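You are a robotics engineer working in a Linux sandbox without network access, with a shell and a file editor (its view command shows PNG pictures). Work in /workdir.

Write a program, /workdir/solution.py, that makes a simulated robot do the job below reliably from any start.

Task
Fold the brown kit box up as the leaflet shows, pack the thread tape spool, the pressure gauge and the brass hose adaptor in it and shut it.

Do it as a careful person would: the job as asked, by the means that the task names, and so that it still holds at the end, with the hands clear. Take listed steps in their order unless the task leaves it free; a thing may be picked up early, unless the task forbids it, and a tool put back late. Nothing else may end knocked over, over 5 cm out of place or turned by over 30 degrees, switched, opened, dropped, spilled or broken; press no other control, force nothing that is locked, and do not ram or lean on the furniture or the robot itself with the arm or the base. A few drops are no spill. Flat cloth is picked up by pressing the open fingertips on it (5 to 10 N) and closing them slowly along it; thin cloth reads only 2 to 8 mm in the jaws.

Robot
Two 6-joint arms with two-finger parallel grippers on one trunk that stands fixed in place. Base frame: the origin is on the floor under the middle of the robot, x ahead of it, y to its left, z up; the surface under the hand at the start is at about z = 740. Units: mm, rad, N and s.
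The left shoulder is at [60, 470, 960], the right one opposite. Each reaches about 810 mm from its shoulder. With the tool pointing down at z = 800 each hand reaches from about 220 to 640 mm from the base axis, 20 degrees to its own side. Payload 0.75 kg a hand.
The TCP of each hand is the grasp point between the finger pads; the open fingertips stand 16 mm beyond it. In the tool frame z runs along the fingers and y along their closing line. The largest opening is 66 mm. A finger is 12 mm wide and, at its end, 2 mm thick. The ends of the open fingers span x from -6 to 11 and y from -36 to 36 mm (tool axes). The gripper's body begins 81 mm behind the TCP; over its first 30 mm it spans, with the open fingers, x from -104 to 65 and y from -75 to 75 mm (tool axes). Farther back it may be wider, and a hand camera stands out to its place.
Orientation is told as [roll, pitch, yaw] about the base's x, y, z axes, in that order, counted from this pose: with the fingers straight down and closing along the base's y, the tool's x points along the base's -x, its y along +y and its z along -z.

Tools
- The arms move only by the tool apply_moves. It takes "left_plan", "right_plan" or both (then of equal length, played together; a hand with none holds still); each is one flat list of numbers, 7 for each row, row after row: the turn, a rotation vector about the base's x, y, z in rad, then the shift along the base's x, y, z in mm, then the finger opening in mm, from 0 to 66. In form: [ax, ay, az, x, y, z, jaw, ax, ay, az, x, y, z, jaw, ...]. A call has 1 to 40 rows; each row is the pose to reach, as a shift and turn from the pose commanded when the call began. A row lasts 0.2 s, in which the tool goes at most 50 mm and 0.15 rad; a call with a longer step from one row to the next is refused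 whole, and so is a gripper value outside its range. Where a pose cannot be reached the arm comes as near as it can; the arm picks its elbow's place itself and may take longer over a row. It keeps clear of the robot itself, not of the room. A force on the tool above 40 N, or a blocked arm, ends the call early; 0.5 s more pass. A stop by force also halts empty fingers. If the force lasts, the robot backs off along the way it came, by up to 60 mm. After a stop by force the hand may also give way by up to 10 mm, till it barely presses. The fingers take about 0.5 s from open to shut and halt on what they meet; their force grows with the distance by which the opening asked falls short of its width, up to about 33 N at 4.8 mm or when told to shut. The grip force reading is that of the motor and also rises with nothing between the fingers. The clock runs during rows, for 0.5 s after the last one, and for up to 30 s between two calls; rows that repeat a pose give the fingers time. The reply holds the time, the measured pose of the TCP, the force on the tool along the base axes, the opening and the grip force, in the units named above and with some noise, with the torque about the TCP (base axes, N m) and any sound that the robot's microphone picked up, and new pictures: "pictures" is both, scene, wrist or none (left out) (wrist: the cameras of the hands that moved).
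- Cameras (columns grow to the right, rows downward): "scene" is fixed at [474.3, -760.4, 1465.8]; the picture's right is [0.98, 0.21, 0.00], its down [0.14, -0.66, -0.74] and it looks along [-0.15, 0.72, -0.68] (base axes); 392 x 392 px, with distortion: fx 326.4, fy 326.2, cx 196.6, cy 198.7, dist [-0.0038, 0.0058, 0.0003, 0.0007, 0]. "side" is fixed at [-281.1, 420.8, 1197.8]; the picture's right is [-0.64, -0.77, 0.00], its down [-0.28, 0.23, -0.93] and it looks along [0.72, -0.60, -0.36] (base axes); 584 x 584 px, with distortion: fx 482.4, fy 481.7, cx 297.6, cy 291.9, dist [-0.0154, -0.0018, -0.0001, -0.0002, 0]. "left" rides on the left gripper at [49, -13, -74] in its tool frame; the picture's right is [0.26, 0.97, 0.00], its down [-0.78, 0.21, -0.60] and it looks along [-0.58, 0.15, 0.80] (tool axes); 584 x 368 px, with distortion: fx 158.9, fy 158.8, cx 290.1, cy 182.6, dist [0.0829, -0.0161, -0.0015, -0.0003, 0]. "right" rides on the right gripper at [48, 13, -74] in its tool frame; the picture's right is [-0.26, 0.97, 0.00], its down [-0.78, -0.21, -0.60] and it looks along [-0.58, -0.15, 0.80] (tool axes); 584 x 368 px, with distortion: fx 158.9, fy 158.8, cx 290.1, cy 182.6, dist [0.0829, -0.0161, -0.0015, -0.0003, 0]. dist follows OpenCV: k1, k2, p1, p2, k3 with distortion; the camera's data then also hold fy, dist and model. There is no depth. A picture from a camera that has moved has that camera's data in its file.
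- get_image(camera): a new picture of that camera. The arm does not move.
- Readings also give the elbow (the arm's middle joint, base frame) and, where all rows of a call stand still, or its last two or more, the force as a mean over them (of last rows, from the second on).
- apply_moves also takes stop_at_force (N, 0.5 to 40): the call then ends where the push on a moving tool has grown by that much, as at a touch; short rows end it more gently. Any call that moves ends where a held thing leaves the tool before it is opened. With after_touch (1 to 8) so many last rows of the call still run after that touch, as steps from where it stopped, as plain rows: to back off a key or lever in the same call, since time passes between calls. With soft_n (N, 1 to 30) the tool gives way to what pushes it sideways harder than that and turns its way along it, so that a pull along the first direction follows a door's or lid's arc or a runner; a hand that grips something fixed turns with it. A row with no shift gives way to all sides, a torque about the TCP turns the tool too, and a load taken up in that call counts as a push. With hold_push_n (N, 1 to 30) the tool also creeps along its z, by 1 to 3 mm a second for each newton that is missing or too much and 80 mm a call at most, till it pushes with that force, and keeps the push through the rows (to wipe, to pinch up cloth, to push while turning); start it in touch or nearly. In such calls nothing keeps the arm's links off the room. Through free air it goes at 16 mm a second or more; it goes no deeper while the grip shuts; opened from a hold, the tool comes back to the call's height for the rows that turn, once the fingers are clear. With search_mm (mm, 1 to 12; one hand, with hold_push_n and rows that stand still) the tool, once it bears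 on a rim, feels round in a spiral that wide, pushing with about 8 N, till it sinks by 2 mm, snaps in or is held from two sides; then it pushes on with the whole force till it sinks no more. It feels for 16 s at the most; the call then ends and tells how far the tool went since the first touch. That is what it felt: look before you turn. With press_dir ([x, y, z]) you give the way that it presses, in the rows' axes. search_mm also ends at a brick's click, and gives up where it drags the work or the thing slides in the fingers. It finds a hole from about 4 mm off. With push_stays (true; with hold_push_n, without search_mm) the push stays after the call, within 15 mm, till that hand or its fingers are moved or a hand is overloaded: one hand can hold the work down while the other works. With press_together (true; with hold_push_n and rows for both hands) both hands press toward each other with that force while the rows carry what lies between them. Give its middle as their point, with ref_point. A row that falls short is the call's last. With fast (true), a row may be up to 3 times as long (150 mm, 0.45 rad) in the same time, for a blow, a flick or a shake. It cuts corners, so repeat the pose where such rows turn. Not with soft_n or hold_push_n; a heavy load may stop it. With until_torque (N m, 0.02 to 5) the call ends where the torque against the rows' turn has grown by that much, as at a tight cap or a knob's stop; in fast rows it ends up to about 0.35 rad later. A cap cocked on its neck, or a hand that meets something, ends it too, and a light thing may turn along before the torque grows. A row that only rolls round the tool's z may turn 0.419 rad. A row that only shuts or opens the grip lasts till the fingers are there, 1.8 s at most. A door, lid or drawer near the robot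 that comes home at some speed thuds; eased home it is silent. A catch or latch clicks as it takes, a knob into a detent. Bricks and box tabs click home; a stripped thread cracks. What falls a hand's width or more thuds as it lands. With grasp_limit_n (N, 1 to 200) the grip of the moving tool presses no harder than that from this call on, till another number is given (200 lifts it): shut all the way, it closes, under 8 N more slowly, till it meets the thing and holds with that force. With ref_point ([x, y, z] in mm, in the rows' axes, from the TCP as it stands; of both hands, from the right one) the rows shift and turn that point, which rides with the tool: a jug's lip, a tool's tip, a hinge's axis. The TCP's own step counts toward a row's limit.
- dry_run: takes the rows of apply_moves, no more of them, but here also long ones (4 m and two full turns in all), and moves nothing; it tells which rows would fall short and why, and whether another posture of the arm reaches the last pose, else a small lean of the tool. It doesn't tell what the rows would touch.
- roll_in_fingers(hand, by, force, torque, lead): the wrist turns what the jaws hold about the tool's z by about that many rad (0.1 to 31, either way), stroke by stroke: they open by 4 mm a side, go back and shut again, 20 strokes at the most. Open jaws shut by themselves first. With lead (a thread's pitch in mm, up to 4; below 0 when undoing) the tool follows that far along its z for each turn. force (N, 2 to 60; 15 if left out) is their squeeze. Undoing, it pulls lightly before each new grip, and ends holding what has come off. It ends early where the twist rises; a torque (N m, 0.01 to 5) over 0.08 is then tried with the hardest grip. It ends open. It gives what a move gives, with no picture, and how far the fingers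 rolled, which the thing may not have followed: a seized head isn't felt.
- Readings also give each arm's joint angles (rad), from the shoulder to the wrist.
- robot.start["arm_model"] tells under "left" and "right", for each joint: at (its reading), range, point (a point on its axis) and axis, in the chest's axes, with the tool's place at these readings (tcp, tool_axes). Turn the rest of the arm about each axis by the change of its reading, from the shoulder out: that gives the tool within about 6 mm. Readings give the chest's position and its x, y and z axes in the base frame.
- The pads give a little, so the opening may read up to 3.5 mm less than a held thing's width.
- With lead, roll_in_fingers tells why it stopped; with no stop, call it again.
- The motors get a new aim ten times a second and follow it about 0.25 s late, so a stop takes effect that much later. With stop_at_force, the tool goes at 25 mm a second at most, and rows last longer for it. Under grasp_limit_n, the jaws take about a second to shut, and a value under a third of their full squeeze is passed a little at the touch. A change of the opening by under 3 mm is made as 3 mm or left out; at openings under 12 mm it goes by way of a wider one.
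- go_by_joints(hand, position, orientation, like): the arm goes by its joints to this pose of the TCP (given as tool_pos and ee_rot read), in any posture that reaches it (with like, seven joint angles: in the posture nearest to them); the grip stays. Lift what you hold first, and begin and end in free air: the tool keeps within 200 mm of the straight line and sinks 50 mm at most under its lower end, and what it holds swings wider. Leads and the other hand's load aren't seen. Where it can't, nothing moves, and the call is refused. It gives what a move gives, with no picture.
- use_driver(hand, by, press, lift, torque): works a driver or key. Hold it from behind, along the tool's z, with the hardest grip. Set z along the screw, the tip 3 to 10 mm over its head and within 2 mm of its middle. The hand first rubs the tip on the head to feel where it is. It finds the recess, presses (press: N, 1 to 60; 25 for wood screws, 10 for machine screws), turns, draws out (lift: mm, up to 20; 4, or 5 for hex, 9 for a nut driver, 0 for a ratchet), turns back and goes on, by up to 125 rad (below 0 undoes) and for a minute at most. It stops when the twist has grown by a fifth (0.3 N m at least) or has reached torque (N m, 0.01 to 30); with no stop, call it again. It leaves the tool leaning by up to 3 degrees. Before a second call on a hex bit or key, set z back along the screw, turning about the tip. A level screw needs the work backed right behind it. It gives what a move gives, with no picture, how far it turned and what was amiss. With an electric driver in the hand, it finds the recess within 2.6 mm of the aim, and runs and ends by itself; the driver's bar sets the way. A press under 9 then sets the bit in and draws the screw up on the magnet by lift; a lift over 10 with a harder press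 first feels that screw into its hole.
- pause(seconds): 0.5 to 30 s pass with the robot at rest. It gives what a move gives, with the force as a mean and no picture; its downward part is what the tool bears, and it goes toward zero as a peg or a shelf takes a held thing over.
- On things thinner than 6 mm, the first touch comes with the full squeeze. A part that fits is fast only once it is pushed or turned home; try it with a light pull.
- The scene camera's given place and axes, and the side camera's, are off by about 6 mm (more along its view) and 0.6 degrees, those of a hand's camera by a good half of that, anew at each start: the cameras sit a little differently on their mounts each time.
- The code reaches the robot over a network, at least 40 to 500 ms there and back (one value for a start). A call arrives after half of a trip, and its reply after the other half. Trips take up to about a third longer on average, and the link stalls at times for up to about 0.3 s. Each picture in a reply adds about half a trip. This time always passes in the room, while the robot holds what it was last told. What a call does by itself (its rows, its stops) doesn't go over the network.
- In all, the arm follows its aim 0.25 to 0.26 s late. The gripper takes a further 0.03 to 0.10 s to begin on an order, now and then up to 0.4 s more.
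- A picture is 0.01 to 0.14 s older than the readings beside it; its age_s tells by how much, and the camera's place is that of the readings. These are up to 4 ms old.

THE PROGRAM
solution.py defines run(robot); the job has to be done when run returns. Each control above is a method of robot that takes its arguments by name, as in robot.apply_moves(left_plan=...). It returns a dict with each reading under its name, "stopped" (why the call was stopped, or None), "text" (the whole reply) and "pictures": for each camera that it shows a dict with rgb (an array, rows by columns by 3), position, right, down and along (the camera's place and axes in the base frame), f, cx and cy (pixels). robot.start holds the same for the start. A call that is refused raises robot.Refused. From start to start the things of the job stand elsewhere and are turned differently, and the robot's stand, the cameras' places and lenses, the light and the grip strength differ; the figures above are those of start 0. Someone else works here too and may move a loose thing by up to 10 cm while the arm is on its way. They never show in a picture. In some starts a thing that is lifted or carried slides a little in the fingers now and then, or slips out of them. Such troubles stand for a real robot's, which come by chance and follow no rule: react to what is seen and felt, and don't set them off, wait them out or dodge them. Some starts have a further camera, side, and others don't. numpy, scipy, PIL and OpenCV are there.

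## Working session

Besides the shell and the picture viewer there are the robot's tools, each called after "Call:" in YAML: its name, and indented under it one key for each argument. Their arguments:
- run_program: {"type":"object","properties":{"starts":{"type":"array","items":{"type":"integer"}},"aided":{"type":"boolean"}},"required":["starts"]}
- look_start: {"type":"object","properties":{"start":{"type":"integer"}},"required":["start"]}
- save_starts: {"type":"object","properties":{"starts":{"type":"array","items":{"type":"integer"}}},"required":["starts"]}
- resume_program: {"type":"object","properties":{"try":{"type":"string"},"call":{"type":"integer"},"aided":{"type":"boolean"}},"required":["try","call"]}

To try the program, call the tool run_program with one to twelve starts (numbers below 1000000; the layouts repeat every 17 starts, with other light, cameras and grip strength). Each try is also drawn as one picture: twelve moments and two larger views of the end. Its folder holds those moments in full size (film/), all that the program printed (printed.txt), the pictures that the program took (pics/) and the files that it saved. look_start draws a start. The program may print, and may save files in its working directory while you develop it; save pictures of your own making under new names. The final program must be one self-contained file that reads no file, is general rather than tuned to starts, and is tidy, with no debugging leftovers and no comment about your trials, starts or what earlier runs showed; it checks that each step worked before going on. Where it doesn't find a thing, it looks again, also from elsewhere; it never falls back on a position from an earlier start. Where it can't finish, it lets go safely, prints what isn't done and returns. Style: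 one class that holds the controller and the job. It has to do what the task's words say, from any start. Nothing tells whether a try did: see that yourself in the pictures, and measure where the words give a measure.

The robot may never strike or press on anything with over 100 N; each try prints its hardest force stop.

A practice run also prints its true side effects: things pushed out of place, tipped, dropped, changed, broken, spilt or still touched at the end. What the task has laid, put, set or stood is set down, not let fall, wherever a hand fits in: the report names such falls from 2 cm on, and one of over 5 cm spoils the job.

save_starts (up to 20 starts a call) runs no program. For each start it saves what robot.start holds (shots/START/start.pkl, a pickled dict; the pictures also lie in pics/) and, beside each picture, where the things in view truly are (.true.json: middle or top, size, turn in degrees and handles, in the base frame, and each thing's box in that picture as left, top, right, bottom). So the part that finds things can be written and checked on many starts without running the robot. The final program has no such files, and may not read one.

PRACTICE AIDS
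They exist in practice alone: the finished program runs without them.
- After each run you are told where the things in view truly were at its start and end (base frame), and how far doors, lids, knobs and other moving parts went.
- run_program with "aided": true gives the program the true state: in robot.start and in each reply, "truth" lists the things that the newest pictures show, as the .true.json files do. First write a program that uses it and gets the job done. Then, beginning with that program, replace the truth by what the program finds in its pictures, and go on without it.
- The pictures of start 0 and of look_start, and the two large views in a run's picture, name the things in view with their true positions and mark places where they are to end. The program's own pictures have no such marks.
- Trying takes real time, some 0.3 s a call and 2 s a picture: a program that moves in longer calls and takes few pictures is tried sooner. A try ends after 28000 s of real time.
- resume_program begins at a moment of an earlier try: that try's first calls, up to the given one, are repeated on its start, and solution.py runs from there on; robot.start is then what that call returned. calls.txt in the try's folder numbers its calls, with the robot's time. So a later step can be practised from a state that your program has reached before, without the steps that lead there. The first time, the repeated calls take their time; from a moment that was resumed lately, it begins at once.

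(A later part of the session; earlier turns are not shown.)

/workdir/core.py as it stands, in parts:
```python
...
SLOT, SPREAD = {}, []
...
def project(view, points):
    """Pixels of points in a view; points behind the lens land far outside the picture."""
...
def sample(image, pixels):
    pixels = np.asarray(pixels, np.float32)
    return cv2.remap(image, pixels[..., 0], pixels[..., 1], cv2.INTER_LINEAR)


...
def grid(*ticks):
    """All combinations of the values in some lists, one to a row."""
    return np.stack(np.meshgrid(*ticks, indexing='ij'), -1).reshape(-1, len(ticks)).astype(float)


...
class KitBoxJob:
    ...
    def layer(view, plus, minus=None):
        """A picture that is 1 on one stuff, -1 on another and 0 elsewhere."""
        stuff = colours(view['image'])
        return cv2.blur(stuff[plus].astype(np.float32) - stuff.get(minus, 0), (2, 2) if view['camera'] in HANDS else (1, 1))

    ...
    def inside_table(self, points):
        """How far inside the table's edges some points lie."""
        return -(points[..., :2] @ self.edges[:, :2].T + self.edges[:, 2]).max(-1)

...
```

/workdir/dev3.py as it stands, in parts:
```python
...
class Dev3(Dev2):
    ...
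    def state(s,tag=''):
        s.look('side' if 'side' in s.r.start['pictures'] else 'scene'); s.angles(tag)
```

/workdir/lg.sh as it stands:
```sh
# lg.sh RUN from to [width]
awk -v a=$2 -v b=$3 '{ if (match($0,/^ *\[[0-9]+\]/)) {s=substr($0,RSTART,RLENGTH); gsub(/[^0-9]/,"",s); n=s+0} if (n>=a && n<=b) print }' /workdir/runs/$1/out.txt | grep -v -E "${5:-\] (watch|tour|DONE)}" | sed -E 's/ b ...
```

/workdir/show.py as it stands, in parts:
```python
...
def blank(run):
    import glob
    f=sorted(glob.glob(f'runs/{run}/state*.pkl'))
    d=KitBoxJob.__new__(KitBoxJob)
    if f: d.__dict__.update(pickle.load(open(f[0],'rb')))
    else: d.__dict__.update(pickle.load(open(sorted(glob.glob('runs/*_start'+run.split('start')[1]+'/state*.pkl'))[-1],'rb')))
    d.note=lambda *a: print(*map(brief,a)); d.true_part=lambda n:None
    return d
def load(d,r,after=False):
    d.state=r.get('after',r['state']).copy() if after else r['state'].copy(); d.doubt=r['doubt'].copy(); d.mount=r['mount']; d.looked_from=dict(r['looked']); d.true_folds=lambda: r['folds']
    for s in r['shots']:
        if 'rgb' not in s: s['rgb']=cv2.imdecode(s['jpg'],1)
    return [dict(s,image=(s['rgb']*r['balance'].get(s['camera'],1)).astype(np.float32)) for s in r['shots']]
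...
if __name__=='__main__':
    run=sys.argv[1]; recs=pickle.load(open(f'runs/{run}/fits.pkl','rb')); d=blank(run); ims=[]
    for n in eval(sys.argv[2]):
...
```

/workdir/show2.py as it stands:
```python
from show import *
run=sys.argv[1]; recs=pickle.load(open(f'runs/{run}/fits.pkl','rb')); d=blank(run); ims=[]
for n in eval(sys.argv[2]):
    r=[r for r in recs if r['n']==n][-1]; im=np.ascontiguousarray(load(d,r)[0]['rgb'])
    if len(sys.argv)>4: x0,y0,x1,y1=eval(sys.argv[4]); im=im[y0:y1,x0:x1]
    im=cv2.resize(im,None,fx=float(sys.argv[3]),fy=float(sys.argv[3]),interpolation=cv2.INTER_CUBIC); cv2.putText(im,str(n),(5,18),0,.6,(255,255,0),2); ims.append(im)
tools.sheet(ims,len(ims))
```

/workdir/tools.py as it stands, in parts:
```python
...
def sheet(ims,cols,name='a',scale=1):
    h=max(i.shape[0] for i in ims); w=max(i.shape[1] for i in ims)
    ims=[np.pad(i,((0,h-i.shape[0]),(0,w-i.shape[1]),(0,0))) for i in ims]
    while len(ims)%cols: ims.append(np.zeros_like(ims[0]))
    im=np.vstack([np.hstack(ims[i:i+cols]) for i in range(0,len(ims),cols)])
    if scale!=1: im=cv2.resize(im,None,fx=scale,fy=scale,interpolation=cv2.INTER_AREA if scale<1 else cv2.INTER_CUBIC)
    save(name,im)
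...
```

```bash
cd /workdir && sh lg.sh 059_start8 466 523 170 '\] (tour|DONE|watch|search)' | head -60; echo; sh lg.sh 059_start5 159 200 170 '\] (tour|DONE|watch|search)' | head -30; echo;  sh lg.sh 059_start5 349 400 190 '\] (tour|DONE|watch|search)' | head -40
```

```text
[466] part spool (312 -32.5 0) 0.9 (316 -35 -2.9)
== state 466 pack the spool t 1321.5 cpu 101
[467] part gauge (739.3 -478.9 nan) 0.4 (399 -468 -1.8)
[467] team 0.1 right [0 None]
[468] part gauge (741.6 -326.2 nan) 0.7 (399 -468 -1.8)
While trying to pack the gauge: the gauge is out of reach.
[475] part gauge (671.8 -385.8 nan) 0.6 (399 -468 -1.8)
[476] part gauge (751.8 -478.4 nan) 0.5 (399 -468 -1.8)
[476] team 0.1 right [0 None]
[477] part gauge (742.9 -327.6 nan) 0.7 (399 -468 -1.8)
While trying to pack the gauge: the gauge is out of reach.
[484] part gauge (673.8 -395.3 nan) 0.5 (399 -468 -1.8)
[485] part gauge (396.7 -447.8 nan) 0.8 (399 -468 -1.8)
[486] part gauge (396.2 -459.8 -1.7) 1 (399 -468 -1.8)
[486] team inf None [None None]
[486] place (349.7 -32.7 -0.1) [1.4 [(349.7 29.3 -0.1)]] 1
[486] shift right (349.7 -32.7 -0.1) (349.7 29.3 -0.1)
[490] team 0.3 left [1 None]
[491] part gauge (394.9 -460.4 -1.7) 0.8 (399 -468 -1.8)
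[492] part gauge (394 -459.6 -1.7) 0.8 (399 -468 -1.8)
[494] gripped r tip (67 -481.4 1.3) miss (-1 0.4 -1.3) F (0.6 0.6 5.3) jaw 41.2 (-2.7 0.2 0.9) {top:[81.4 69.4] inner:[97.7 99.3]}
[494] aside gauge right 17.3 (394 -459.6 -1.7) (320 -140 744)
[498] put r tip (-21.4 -166.1 1.4) miss (1.9 0.7 -1.2) F (0.7 -1.6 5.5) jaw 41.2 (-2.7 0.2 0.9) {top:[81.4 69.4]}
[500] part gauge (319.6 -137.6 -0.8) 0.9 (332 -145 -0.9)
[502] part gauge (319.3 -133.3 nan) 0.8 (332 -145 -0.9)
[503] part gauge (318.4 -132.2 nan) 0.8 (332 -145 -0.9)
[505] gripped l tip (-22.5 -163.7 7.5) miss (1 -3 2.4) F (0.2 -2.1 1.6) jaw 40.9 (-2.7 0.2 0.9) {top:[81.4 69.4]}
[505] aside gauge left 7.2 (318.4 -132.2 -0.8) (562.3 199.7 746.5)
[509] put l tip (204.9 185.4 9) miss (4.7 -0.3 3.9) F (-2.8 -0.2 10.1) jaw 40.9 (-2.7 0.2 0.9) {top:[81.4 69.4]}
[511] part gauge (569.6 199.2 -0.2) 0.9 (584 194 -0.2)
[513] part gauge (570.7 197.2 -0.2) 0.9 (584 194 -0.2)
[514] part gauge (570.1 196.8 -0.2) 0.8 (584 194 -0.2)
[516] gripped l tip (207 184.1 2.2) miss (0.1 0.3 -0.4) F (8.8 -4.4 5.7) jaw 41.2 (-2.4 0.6 0.6) {top:[81.4 69.4]}
[521] put l tip (42.3 -8.2 3.9) miss (0.3 1.8 -1.5) F (2.8 -2.8 5.2) jaw 41.2 (-2.4 0.6 0.6) {top:[81.4 69.4]}
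[523] part gauge (392.2 15.6 3.1) 0.8 (388 15 -3.2)
== state 523 pack the gauge t 1488.3 cpu 110
[523] team 0.7 left [6 8]

[159] measure front ear+ 85 13 13 87.2
[159] inspected front ear+ r tip (-39.4 14.5 85.3) miss (-3.2 0.4 1.4) F (2.6 10.1 1.2) jaw 0 (6 3 0.6) {front ear+:[87.2 84.5]}
== state 159 fold the front ear+ t 483.3 cpu 41
[160] measure back ear+ 90 9.9 4.5 87.5
[160] inspected back ear+ r tip (-36.3 56.2 85.1) miss (-1.8 0.7 0.4) F (-2.5 -9.6 -3.8) jaw 0 (5.6 2.5 0.5) {}
== state 160 keep the back ear+ up t 485.6 cpu 41
[161] measure front ear- 85 14.5 12.9 86.8
[161] inspected front ear- l tip (67.2 18.4 154.4) miss (-1.1 2.6 -6.2) F (6.3 -3.9 1) jaw 0 (7.2 -0.2 0.1) {}
== state 161 keep the front ear- up t 490.6 cpu 42
[163] measure back ear- 85 13.9 12.7 86.8
[163] inspected back ear- l tip (1.2 33.2 118.5) miss (-0.8 -0.2 -0.9) F (7.5 -2.3 1.7) jaw 0 (7.1 -1.4 0.8) {}
== state 163 keep the back ear- up t 498.2 cpu 42
[163] team 3 left [4 1600]
[175] at edge l tip (-1.5 -156 0.6) miss (3.2 1.5 -2.4) F (3 -10.4 1.2) jaw 31.9 (6.7 2.8 0.2) {}
[177] lifted l tip (-2.2 -103.7 72.1) miss (2.5 21 -3.1) F (0.6 -2.8 -3.4) jaw 30.4 (6.7 2.8 0.2) {front:[31.7 0] top:[39.4 0] inner:[9.4 0]}
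[178] measure front 18 -5.4 -5.4 10.6
[178] rest l tip (-3.2 -192.5 48.9) miss (0.8 2.6 0.8) F (9.2 2.5 1.8) jaw 30.1 (4 1.8 -0.4) {front:[10.6 6] top:[19 0] inner:[1.1 0]}
   [180] stopped stopped in row 10 (left hand): the arm was blocked (hand on something outside); the commanded pose is now the measured one [4.9, -4.2, 1.5] [0.8, 2.2, 2.
While trying to lock the front wall: a move ended early (stopped in row 10 (left hand): the arm was blocked (hand on something outside); the commanded pose is now the mea
[189] part adaptor (302.4 -336 0) 0.9 (296 -342 0.8)
[190] part spool (435.8 -352 0) 0.6 (435 -365 0.1)
[191] part gauge (562.7 -395.1 2.5) 0.8 (550 -397 -3.9)
[192] measure front 15 6 2.4 7.8
[194] measure front 10 15.4 5.8 7.8
[194] inspected front l tip (20.1 -49.1 201.6) miss (2.7 3.8 0.7) F (11.5 -4.3 -2.7) jaw 0 (5 0.1 -0.2) {front:[7.8 12.2] top:[16.7 0] back ear-:[83.2 87.2]}
[194] team 2.8 left [4 1600]

[349] measure wing- 100 22.9 22.9 97.8
[349] inspected wing- l tip (52.9 160.2 189.9) miss (-3.6 1.8 4.9) F (-5.3 8.8 -0.4) jaw 0 (6.3 -0.3 -0.1) {wing-:[97.8 96.4]}
== state 349 fold the wing- t 965.6 cpu 104
[349] team inf None [None None]
[349] place (415.3 79.7 2.9) [9.3 [(477.3 79.7 2.7)]] 26
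[349] shift left (415.3 79.7 2.9) (477.3 79.7 2.7)
[353] team 7.9 left [17 3069]
[362] at edge l tip (103.2 192.6 1.6) miss (-2.4 -1.1 -2) F (19.5 -2.5 3.9) jaw 31.9 (5.6 0.1 -0.1) {}
[364] lifted l tip (101 193.3 15.1) miss (8.3 -0.4 -14.7) F (12.2 -1.7 -6.2) jaw 32.2 (5.6 0.1 -0.1) {wing+:[18.8 -0]}
[365] measure wing+ 8 14.4 14.4 3.6
[365] rest l tip (138.4 196.8 46) miss (0.7 -0.5 -2.3) F (-8 4 -4) jaw 30.1 (5.5 3.3 -0.5) {wing+:[3.6 9.9]}
[368] pressed l tip (37 195.4 13.5) miss (0.2 -8.2 -10.2) F (0.2 0.2 2) jaw 30.1 (5.5 3.3 -0.5) {}
While trying to fold the wing+: the wing+ was not under the finger.
[377] part adaptor (301.6 -335.8 0) 0.9 (296 -342 0.8)
[378] part spool (436.9 -356.4 0) 0.7 (435 -365 0.1)
[379] part gauge (560.2 -395.8 2.4) 0.8 (550 -397 -3.9)
[380] measure wing+ 0 13.2 13.2 3.6
[380] inspected wing+ r tip (-25.1 179.3 122.5) miss (0.2 0.2 0.6) F (4.3 8.3 -0.1) jaw 0 (4.3 -0.5 0.1) {}
[380] team inf None [None None]
[380] place (468.3 57.5 2.7) [4.6 [(437.3 212.5 3.2)]] 44
[380] shift left (468.3 57.5 2.7) (437.3 212.5 3.2)
[388] team 2.6 right [6 1923]
[395] at edge r tip (103.1 187 -0.7) miss (-2.3 1.8 -2.3) F (20 9.8 2.4) jaw 32.5 (4.9 0.2 -0.1) {}
[397] lifted r tip (96.1 186.7 22.3) miss (3.6 1.5 -5.5) F (11.6 5.5 -1.7) jaw 31.9 (4.9 0.2 -0.1) {wing+:[36.5 2.2]}
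[398] measure wing+ 16 13.4 13.4 15
[398] rest r tip (139.2 184.6 47.4) miss (-0.7 -0.3 1.2) F (-5.4 -10.4 -3) jaw 30.1 (4.8 -0.5 -0.2) {wing+:[15 17.3]}
```

```bash
cd /workdir && python3 show2.py 059_start8 "[467,468,475]" 1.0
```

```text
(no output)
```

View /workdir/v/a.png

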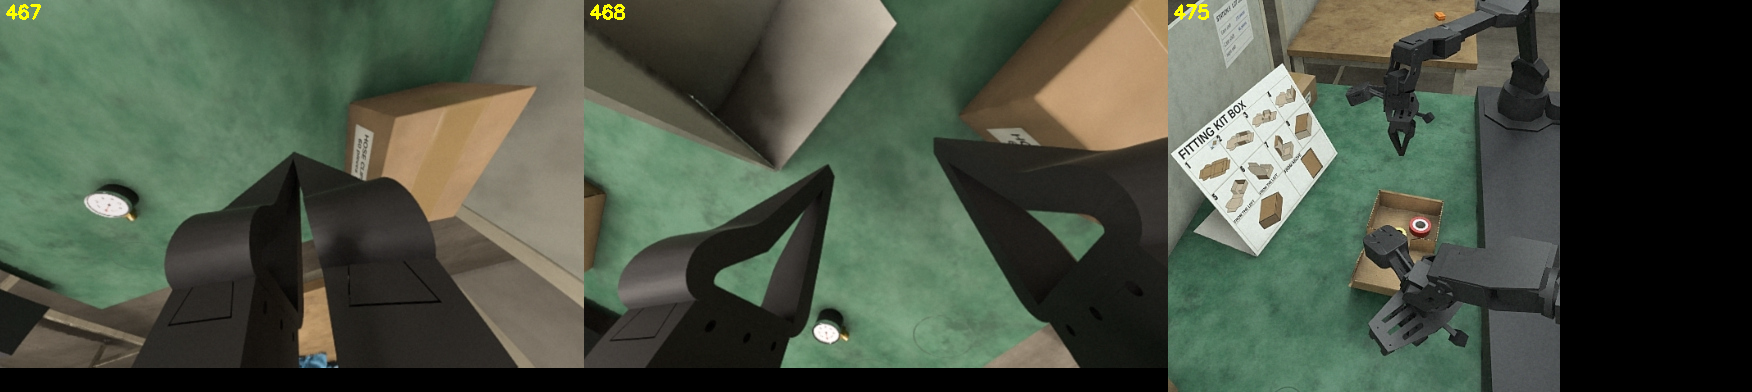

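```bash
cd /workdir && python3 - <<'E'
import cv2,numpy as np,glob
ims=[]
for s in range(17):
    im=cv2.imread(glob.glob(f'shots/{s}/pics/*scene.png')[0]); im=cv2.resize(im,(330,330),interpolation=cv2.INTER_AREA); cv2.putText(im,str(s),(5,18),0,.6,(0,255,255),2); ims.append(im)
ims.append(ims[0]*0)
cv2.imwrite('v/a.png',np.vstack([np.hstack(ims[i:i+6]) for i in (0,6,12)]))
E
```

```text
(no output)
```

View /workdir/v/a.png

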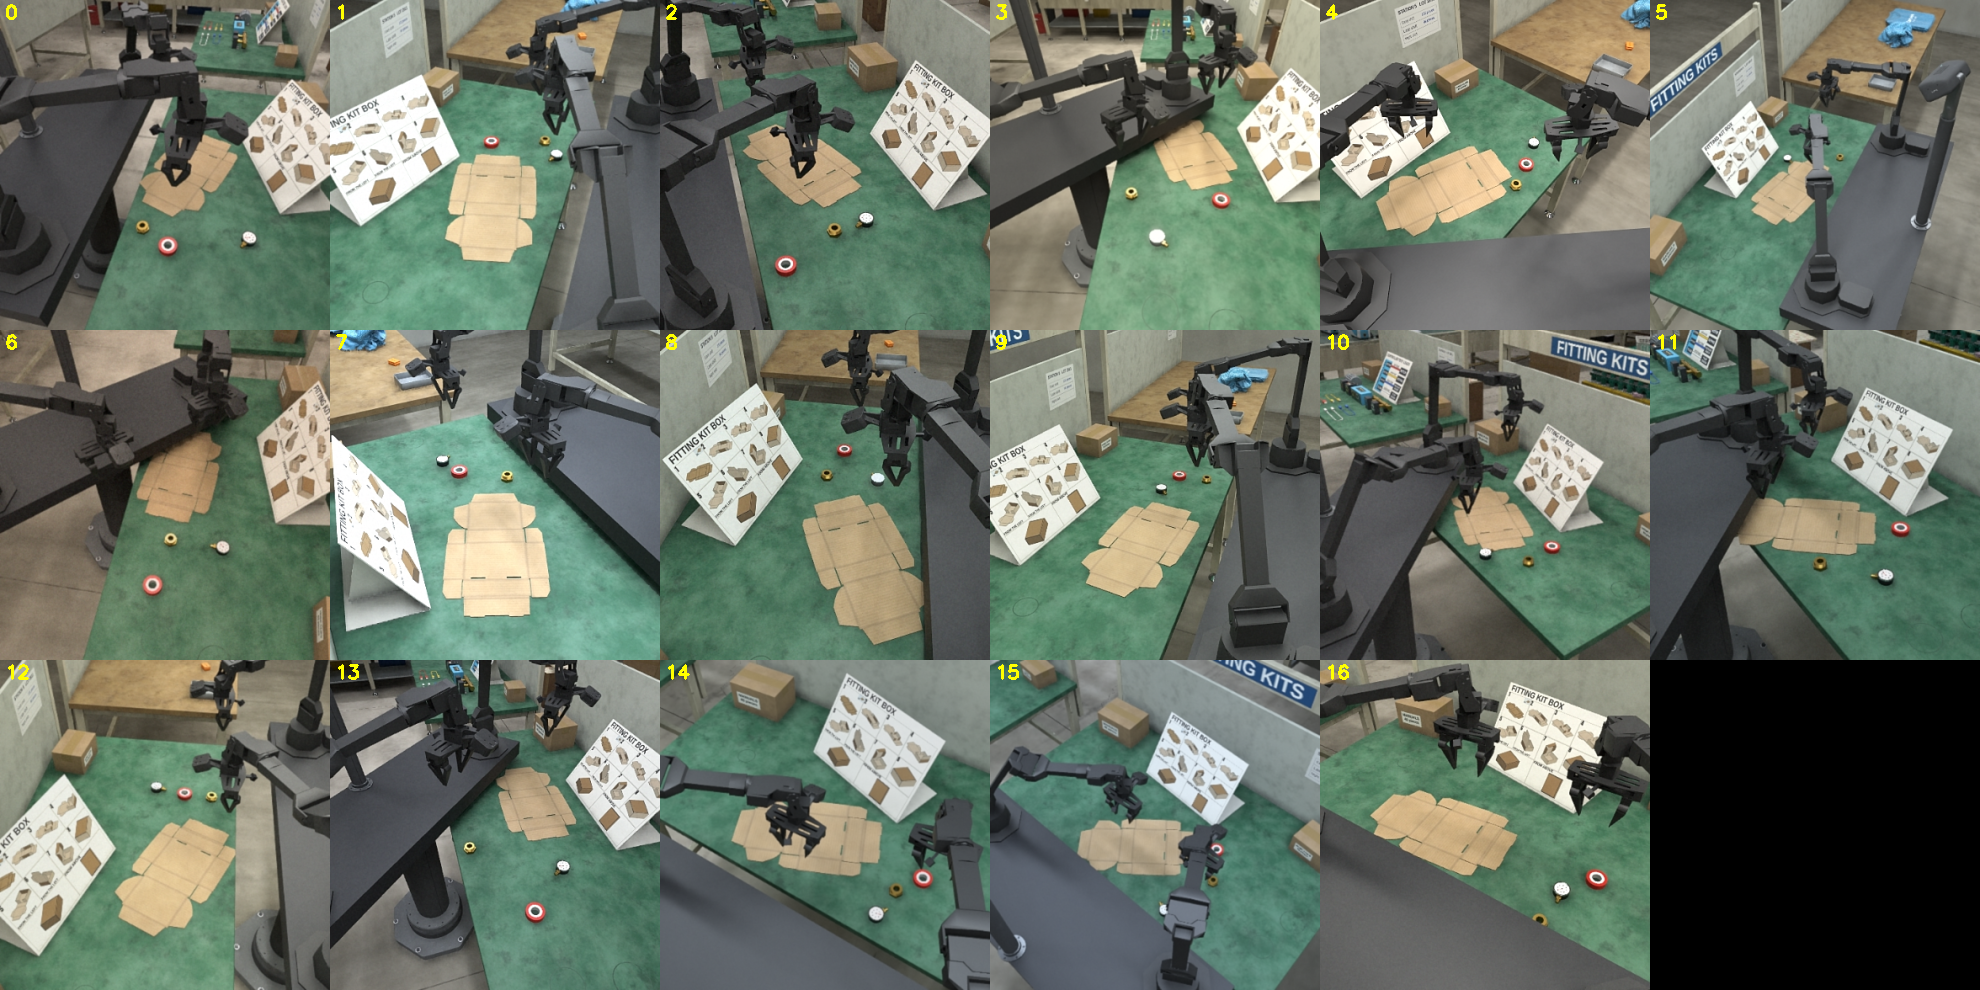

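```bash
cd /workdir && cat > t21.py <<'E'
from show import *
import glob
ims=[]
for run in sorted(glob.glob('runs/05[89]_start*')):
    run=run[5:]; recs=pickle.load(open(f'runs/{run}/fits.pkl','rb')); d=blank(run)
    f=min(glob.glob(f'runs/{run}/state*.pkl'),key=lambda s:int(s.split('state')[1][:-4])); d.__dict__.update(pickle.load(open(f,'rb'))); st=d.state.copy(); n0=int(f.split('state')[1][:-4]); parts=dict(d.parts)
    shots=[]
    for r in recs:
        if r['n']<=n0 and r['kind']=='fit': shots+=load(d,r)
    d.state=st
    xs, ys = np.arange(100, 850, 5.0), np.arange(-650, 750, 5.0)
    cells = grid(xs, ys, [TABLE]).reshape(len(xs), len(ys), 3)
    seen = np.any([sample(d.layer(view, 'mat'), project(view, cells)) > .6 for view in map(d.view, shots)], 0)
    card = np.any([sample(d.layer(view, 'card'), project(view, cells)) > .6 for view in map(d.view, shots)], 0)
    im=np.zeros(seen.shape+(3,),np.uint8); im[d.inside_table(cells)>0]=(60,60,60); im[card]=(200,140,60); im[seen]=(40,160,60)
    for p in d.obstacles: cv2.circle(im,(int((p[1]+650)/5),int((p[0]-100)/5)),1,(255,255,255),-1)
    im=np.ascontiguousarray(im[::-1,::-1]); im=cv2.resize(im,None,fx=1.4,fy=1.4); cv2.putText(im,run[4:],(5,18),0,.6,(255,255,0),2); ims.append(im)
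tools.sheet(ims,4)
E
python3 t21.py
```

```text
(no output)
```

View /workdir/v/a.png

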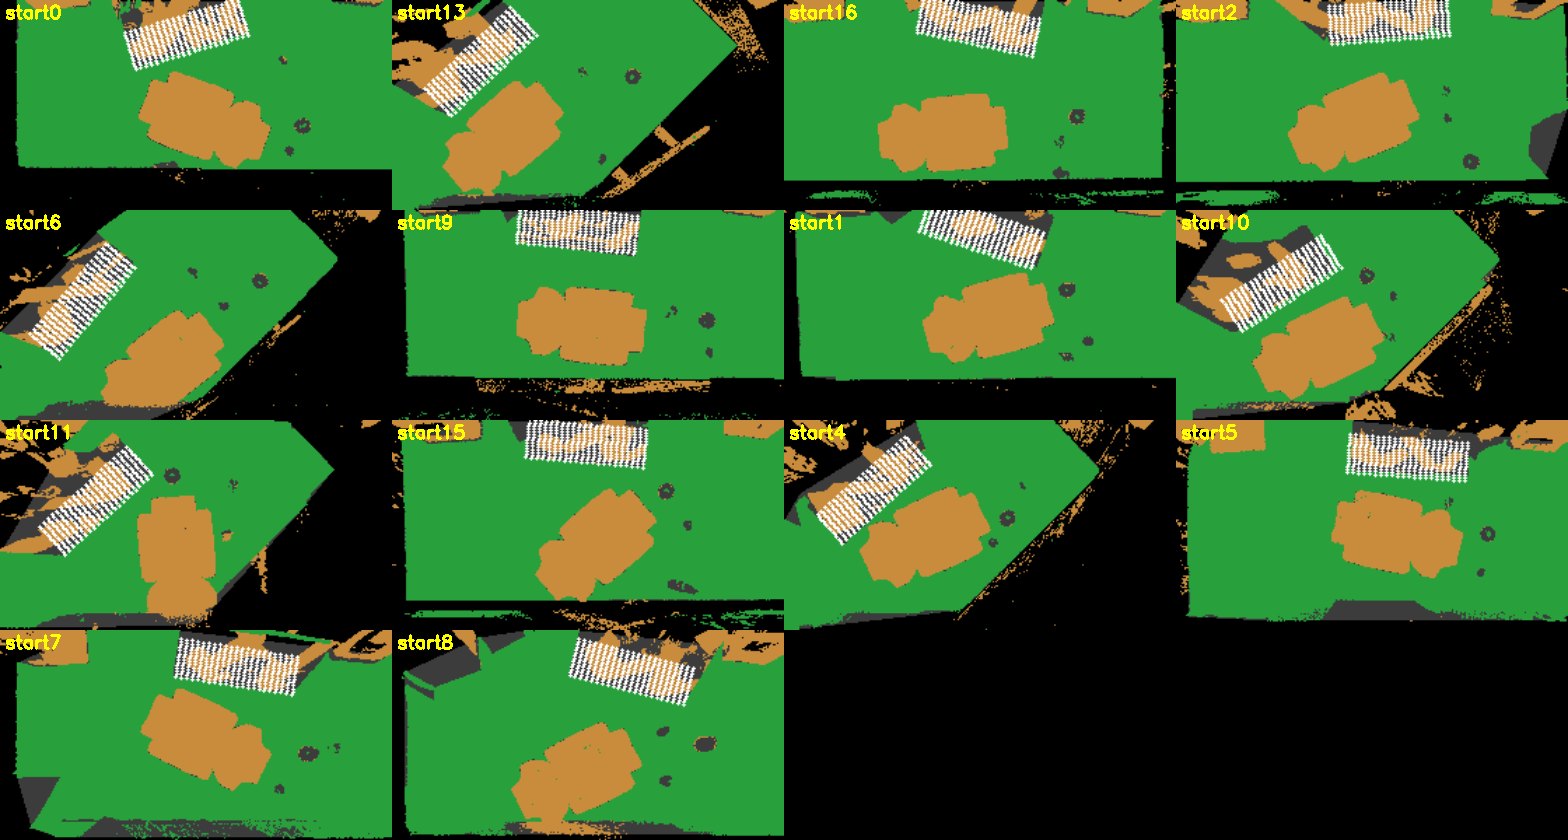

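```bash
cd /workdir && python3 show.py 059_start7 "[395,396,398,417]" 2 1.2; python3 - <<'E'
import pickle,numpy as np
from devc import *
recs=pickle.load(open('runs/059_start7/fits.pkl','rb'))
for r in recs:
    if 386<=r['n']<=420 and r['kind']=='fit': print(r['n'],[s['camera'] for s in r['shots']],r['after'][SLOT['box']].round(2), r['true']['brown kit box']['centre'],r['true']['brown kit box']['yaw'],r['true']['brown kit box']['tilt'],r['folds']['back'],r['folds']['lid'])
E
```

```text
389 ['right'] [370.1 -20.7   3.2] [434.0, 125.0, 760.0] 168.0 16 16.3 -0.0
391 ['right', 'scene', 'side'] [433.2  96.2   2.9] [434.0, 125.0, 760.0] 168.0 16 16.3 -0.0
395 ['scene', 'side'] [425.   98.2   3. ] [434.0, 125.0, 760.0] 168.0 16 16.3 -0.0
396 ['left'] [425.4  98.1   2.9] [434.0, 125.0, 760.0] 168.0 16 16.3 -0.0
398 ['left', 'scene', 'side'] [436.8 123.7   2.9] [434.0, 125.0, 760.0] 168.0 16 16.3 -0.0
402 ['scene', 'side'] [424.5  98.2   3. ] [434.0, 125.0, 760.0] 168.0 16 16.3 -0.0
403 ['left'] [426.4  97.9   2.9] [434.0, 125.0, 760.0] 168.0 16 16.3 -0.0
405 ['left', 'scene', 'side'] [436.4 123.2   2.9] [434.0, 125.0, 760.0] 168.0 16 16.3 -0.0
409 ['scene', 'side'] [423.9  98.5   3. ] [434.0, 125.0, 760.0] 168.0 16 16.3 -0.0
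410 ['left'] [423.9  98.5   3. ] [434.0, 125.0, 760.0] 168.0 16 16.3 -0.0
412 ['left', 'scene', 'side'] [436.2 122.8   2.9] [434.0, 125.0, 760.0] 168.0 16 16.3 -0.0
416 ['scene', 'side'] [425.3  98.2   3. ] [434.0, 125.0, 760.0] 168.0 16 16.3 -0.0
417 ['left'] [427.   98.    2.9] [434.0, 125.0, 760.0] 168.0 16 16.3 -0.0
419 ['left', 'scene', 'side'] [427.3  97.9   2.9] [434.0, 125.0, 760.0] 168.0 16 16.3 -0.0
```

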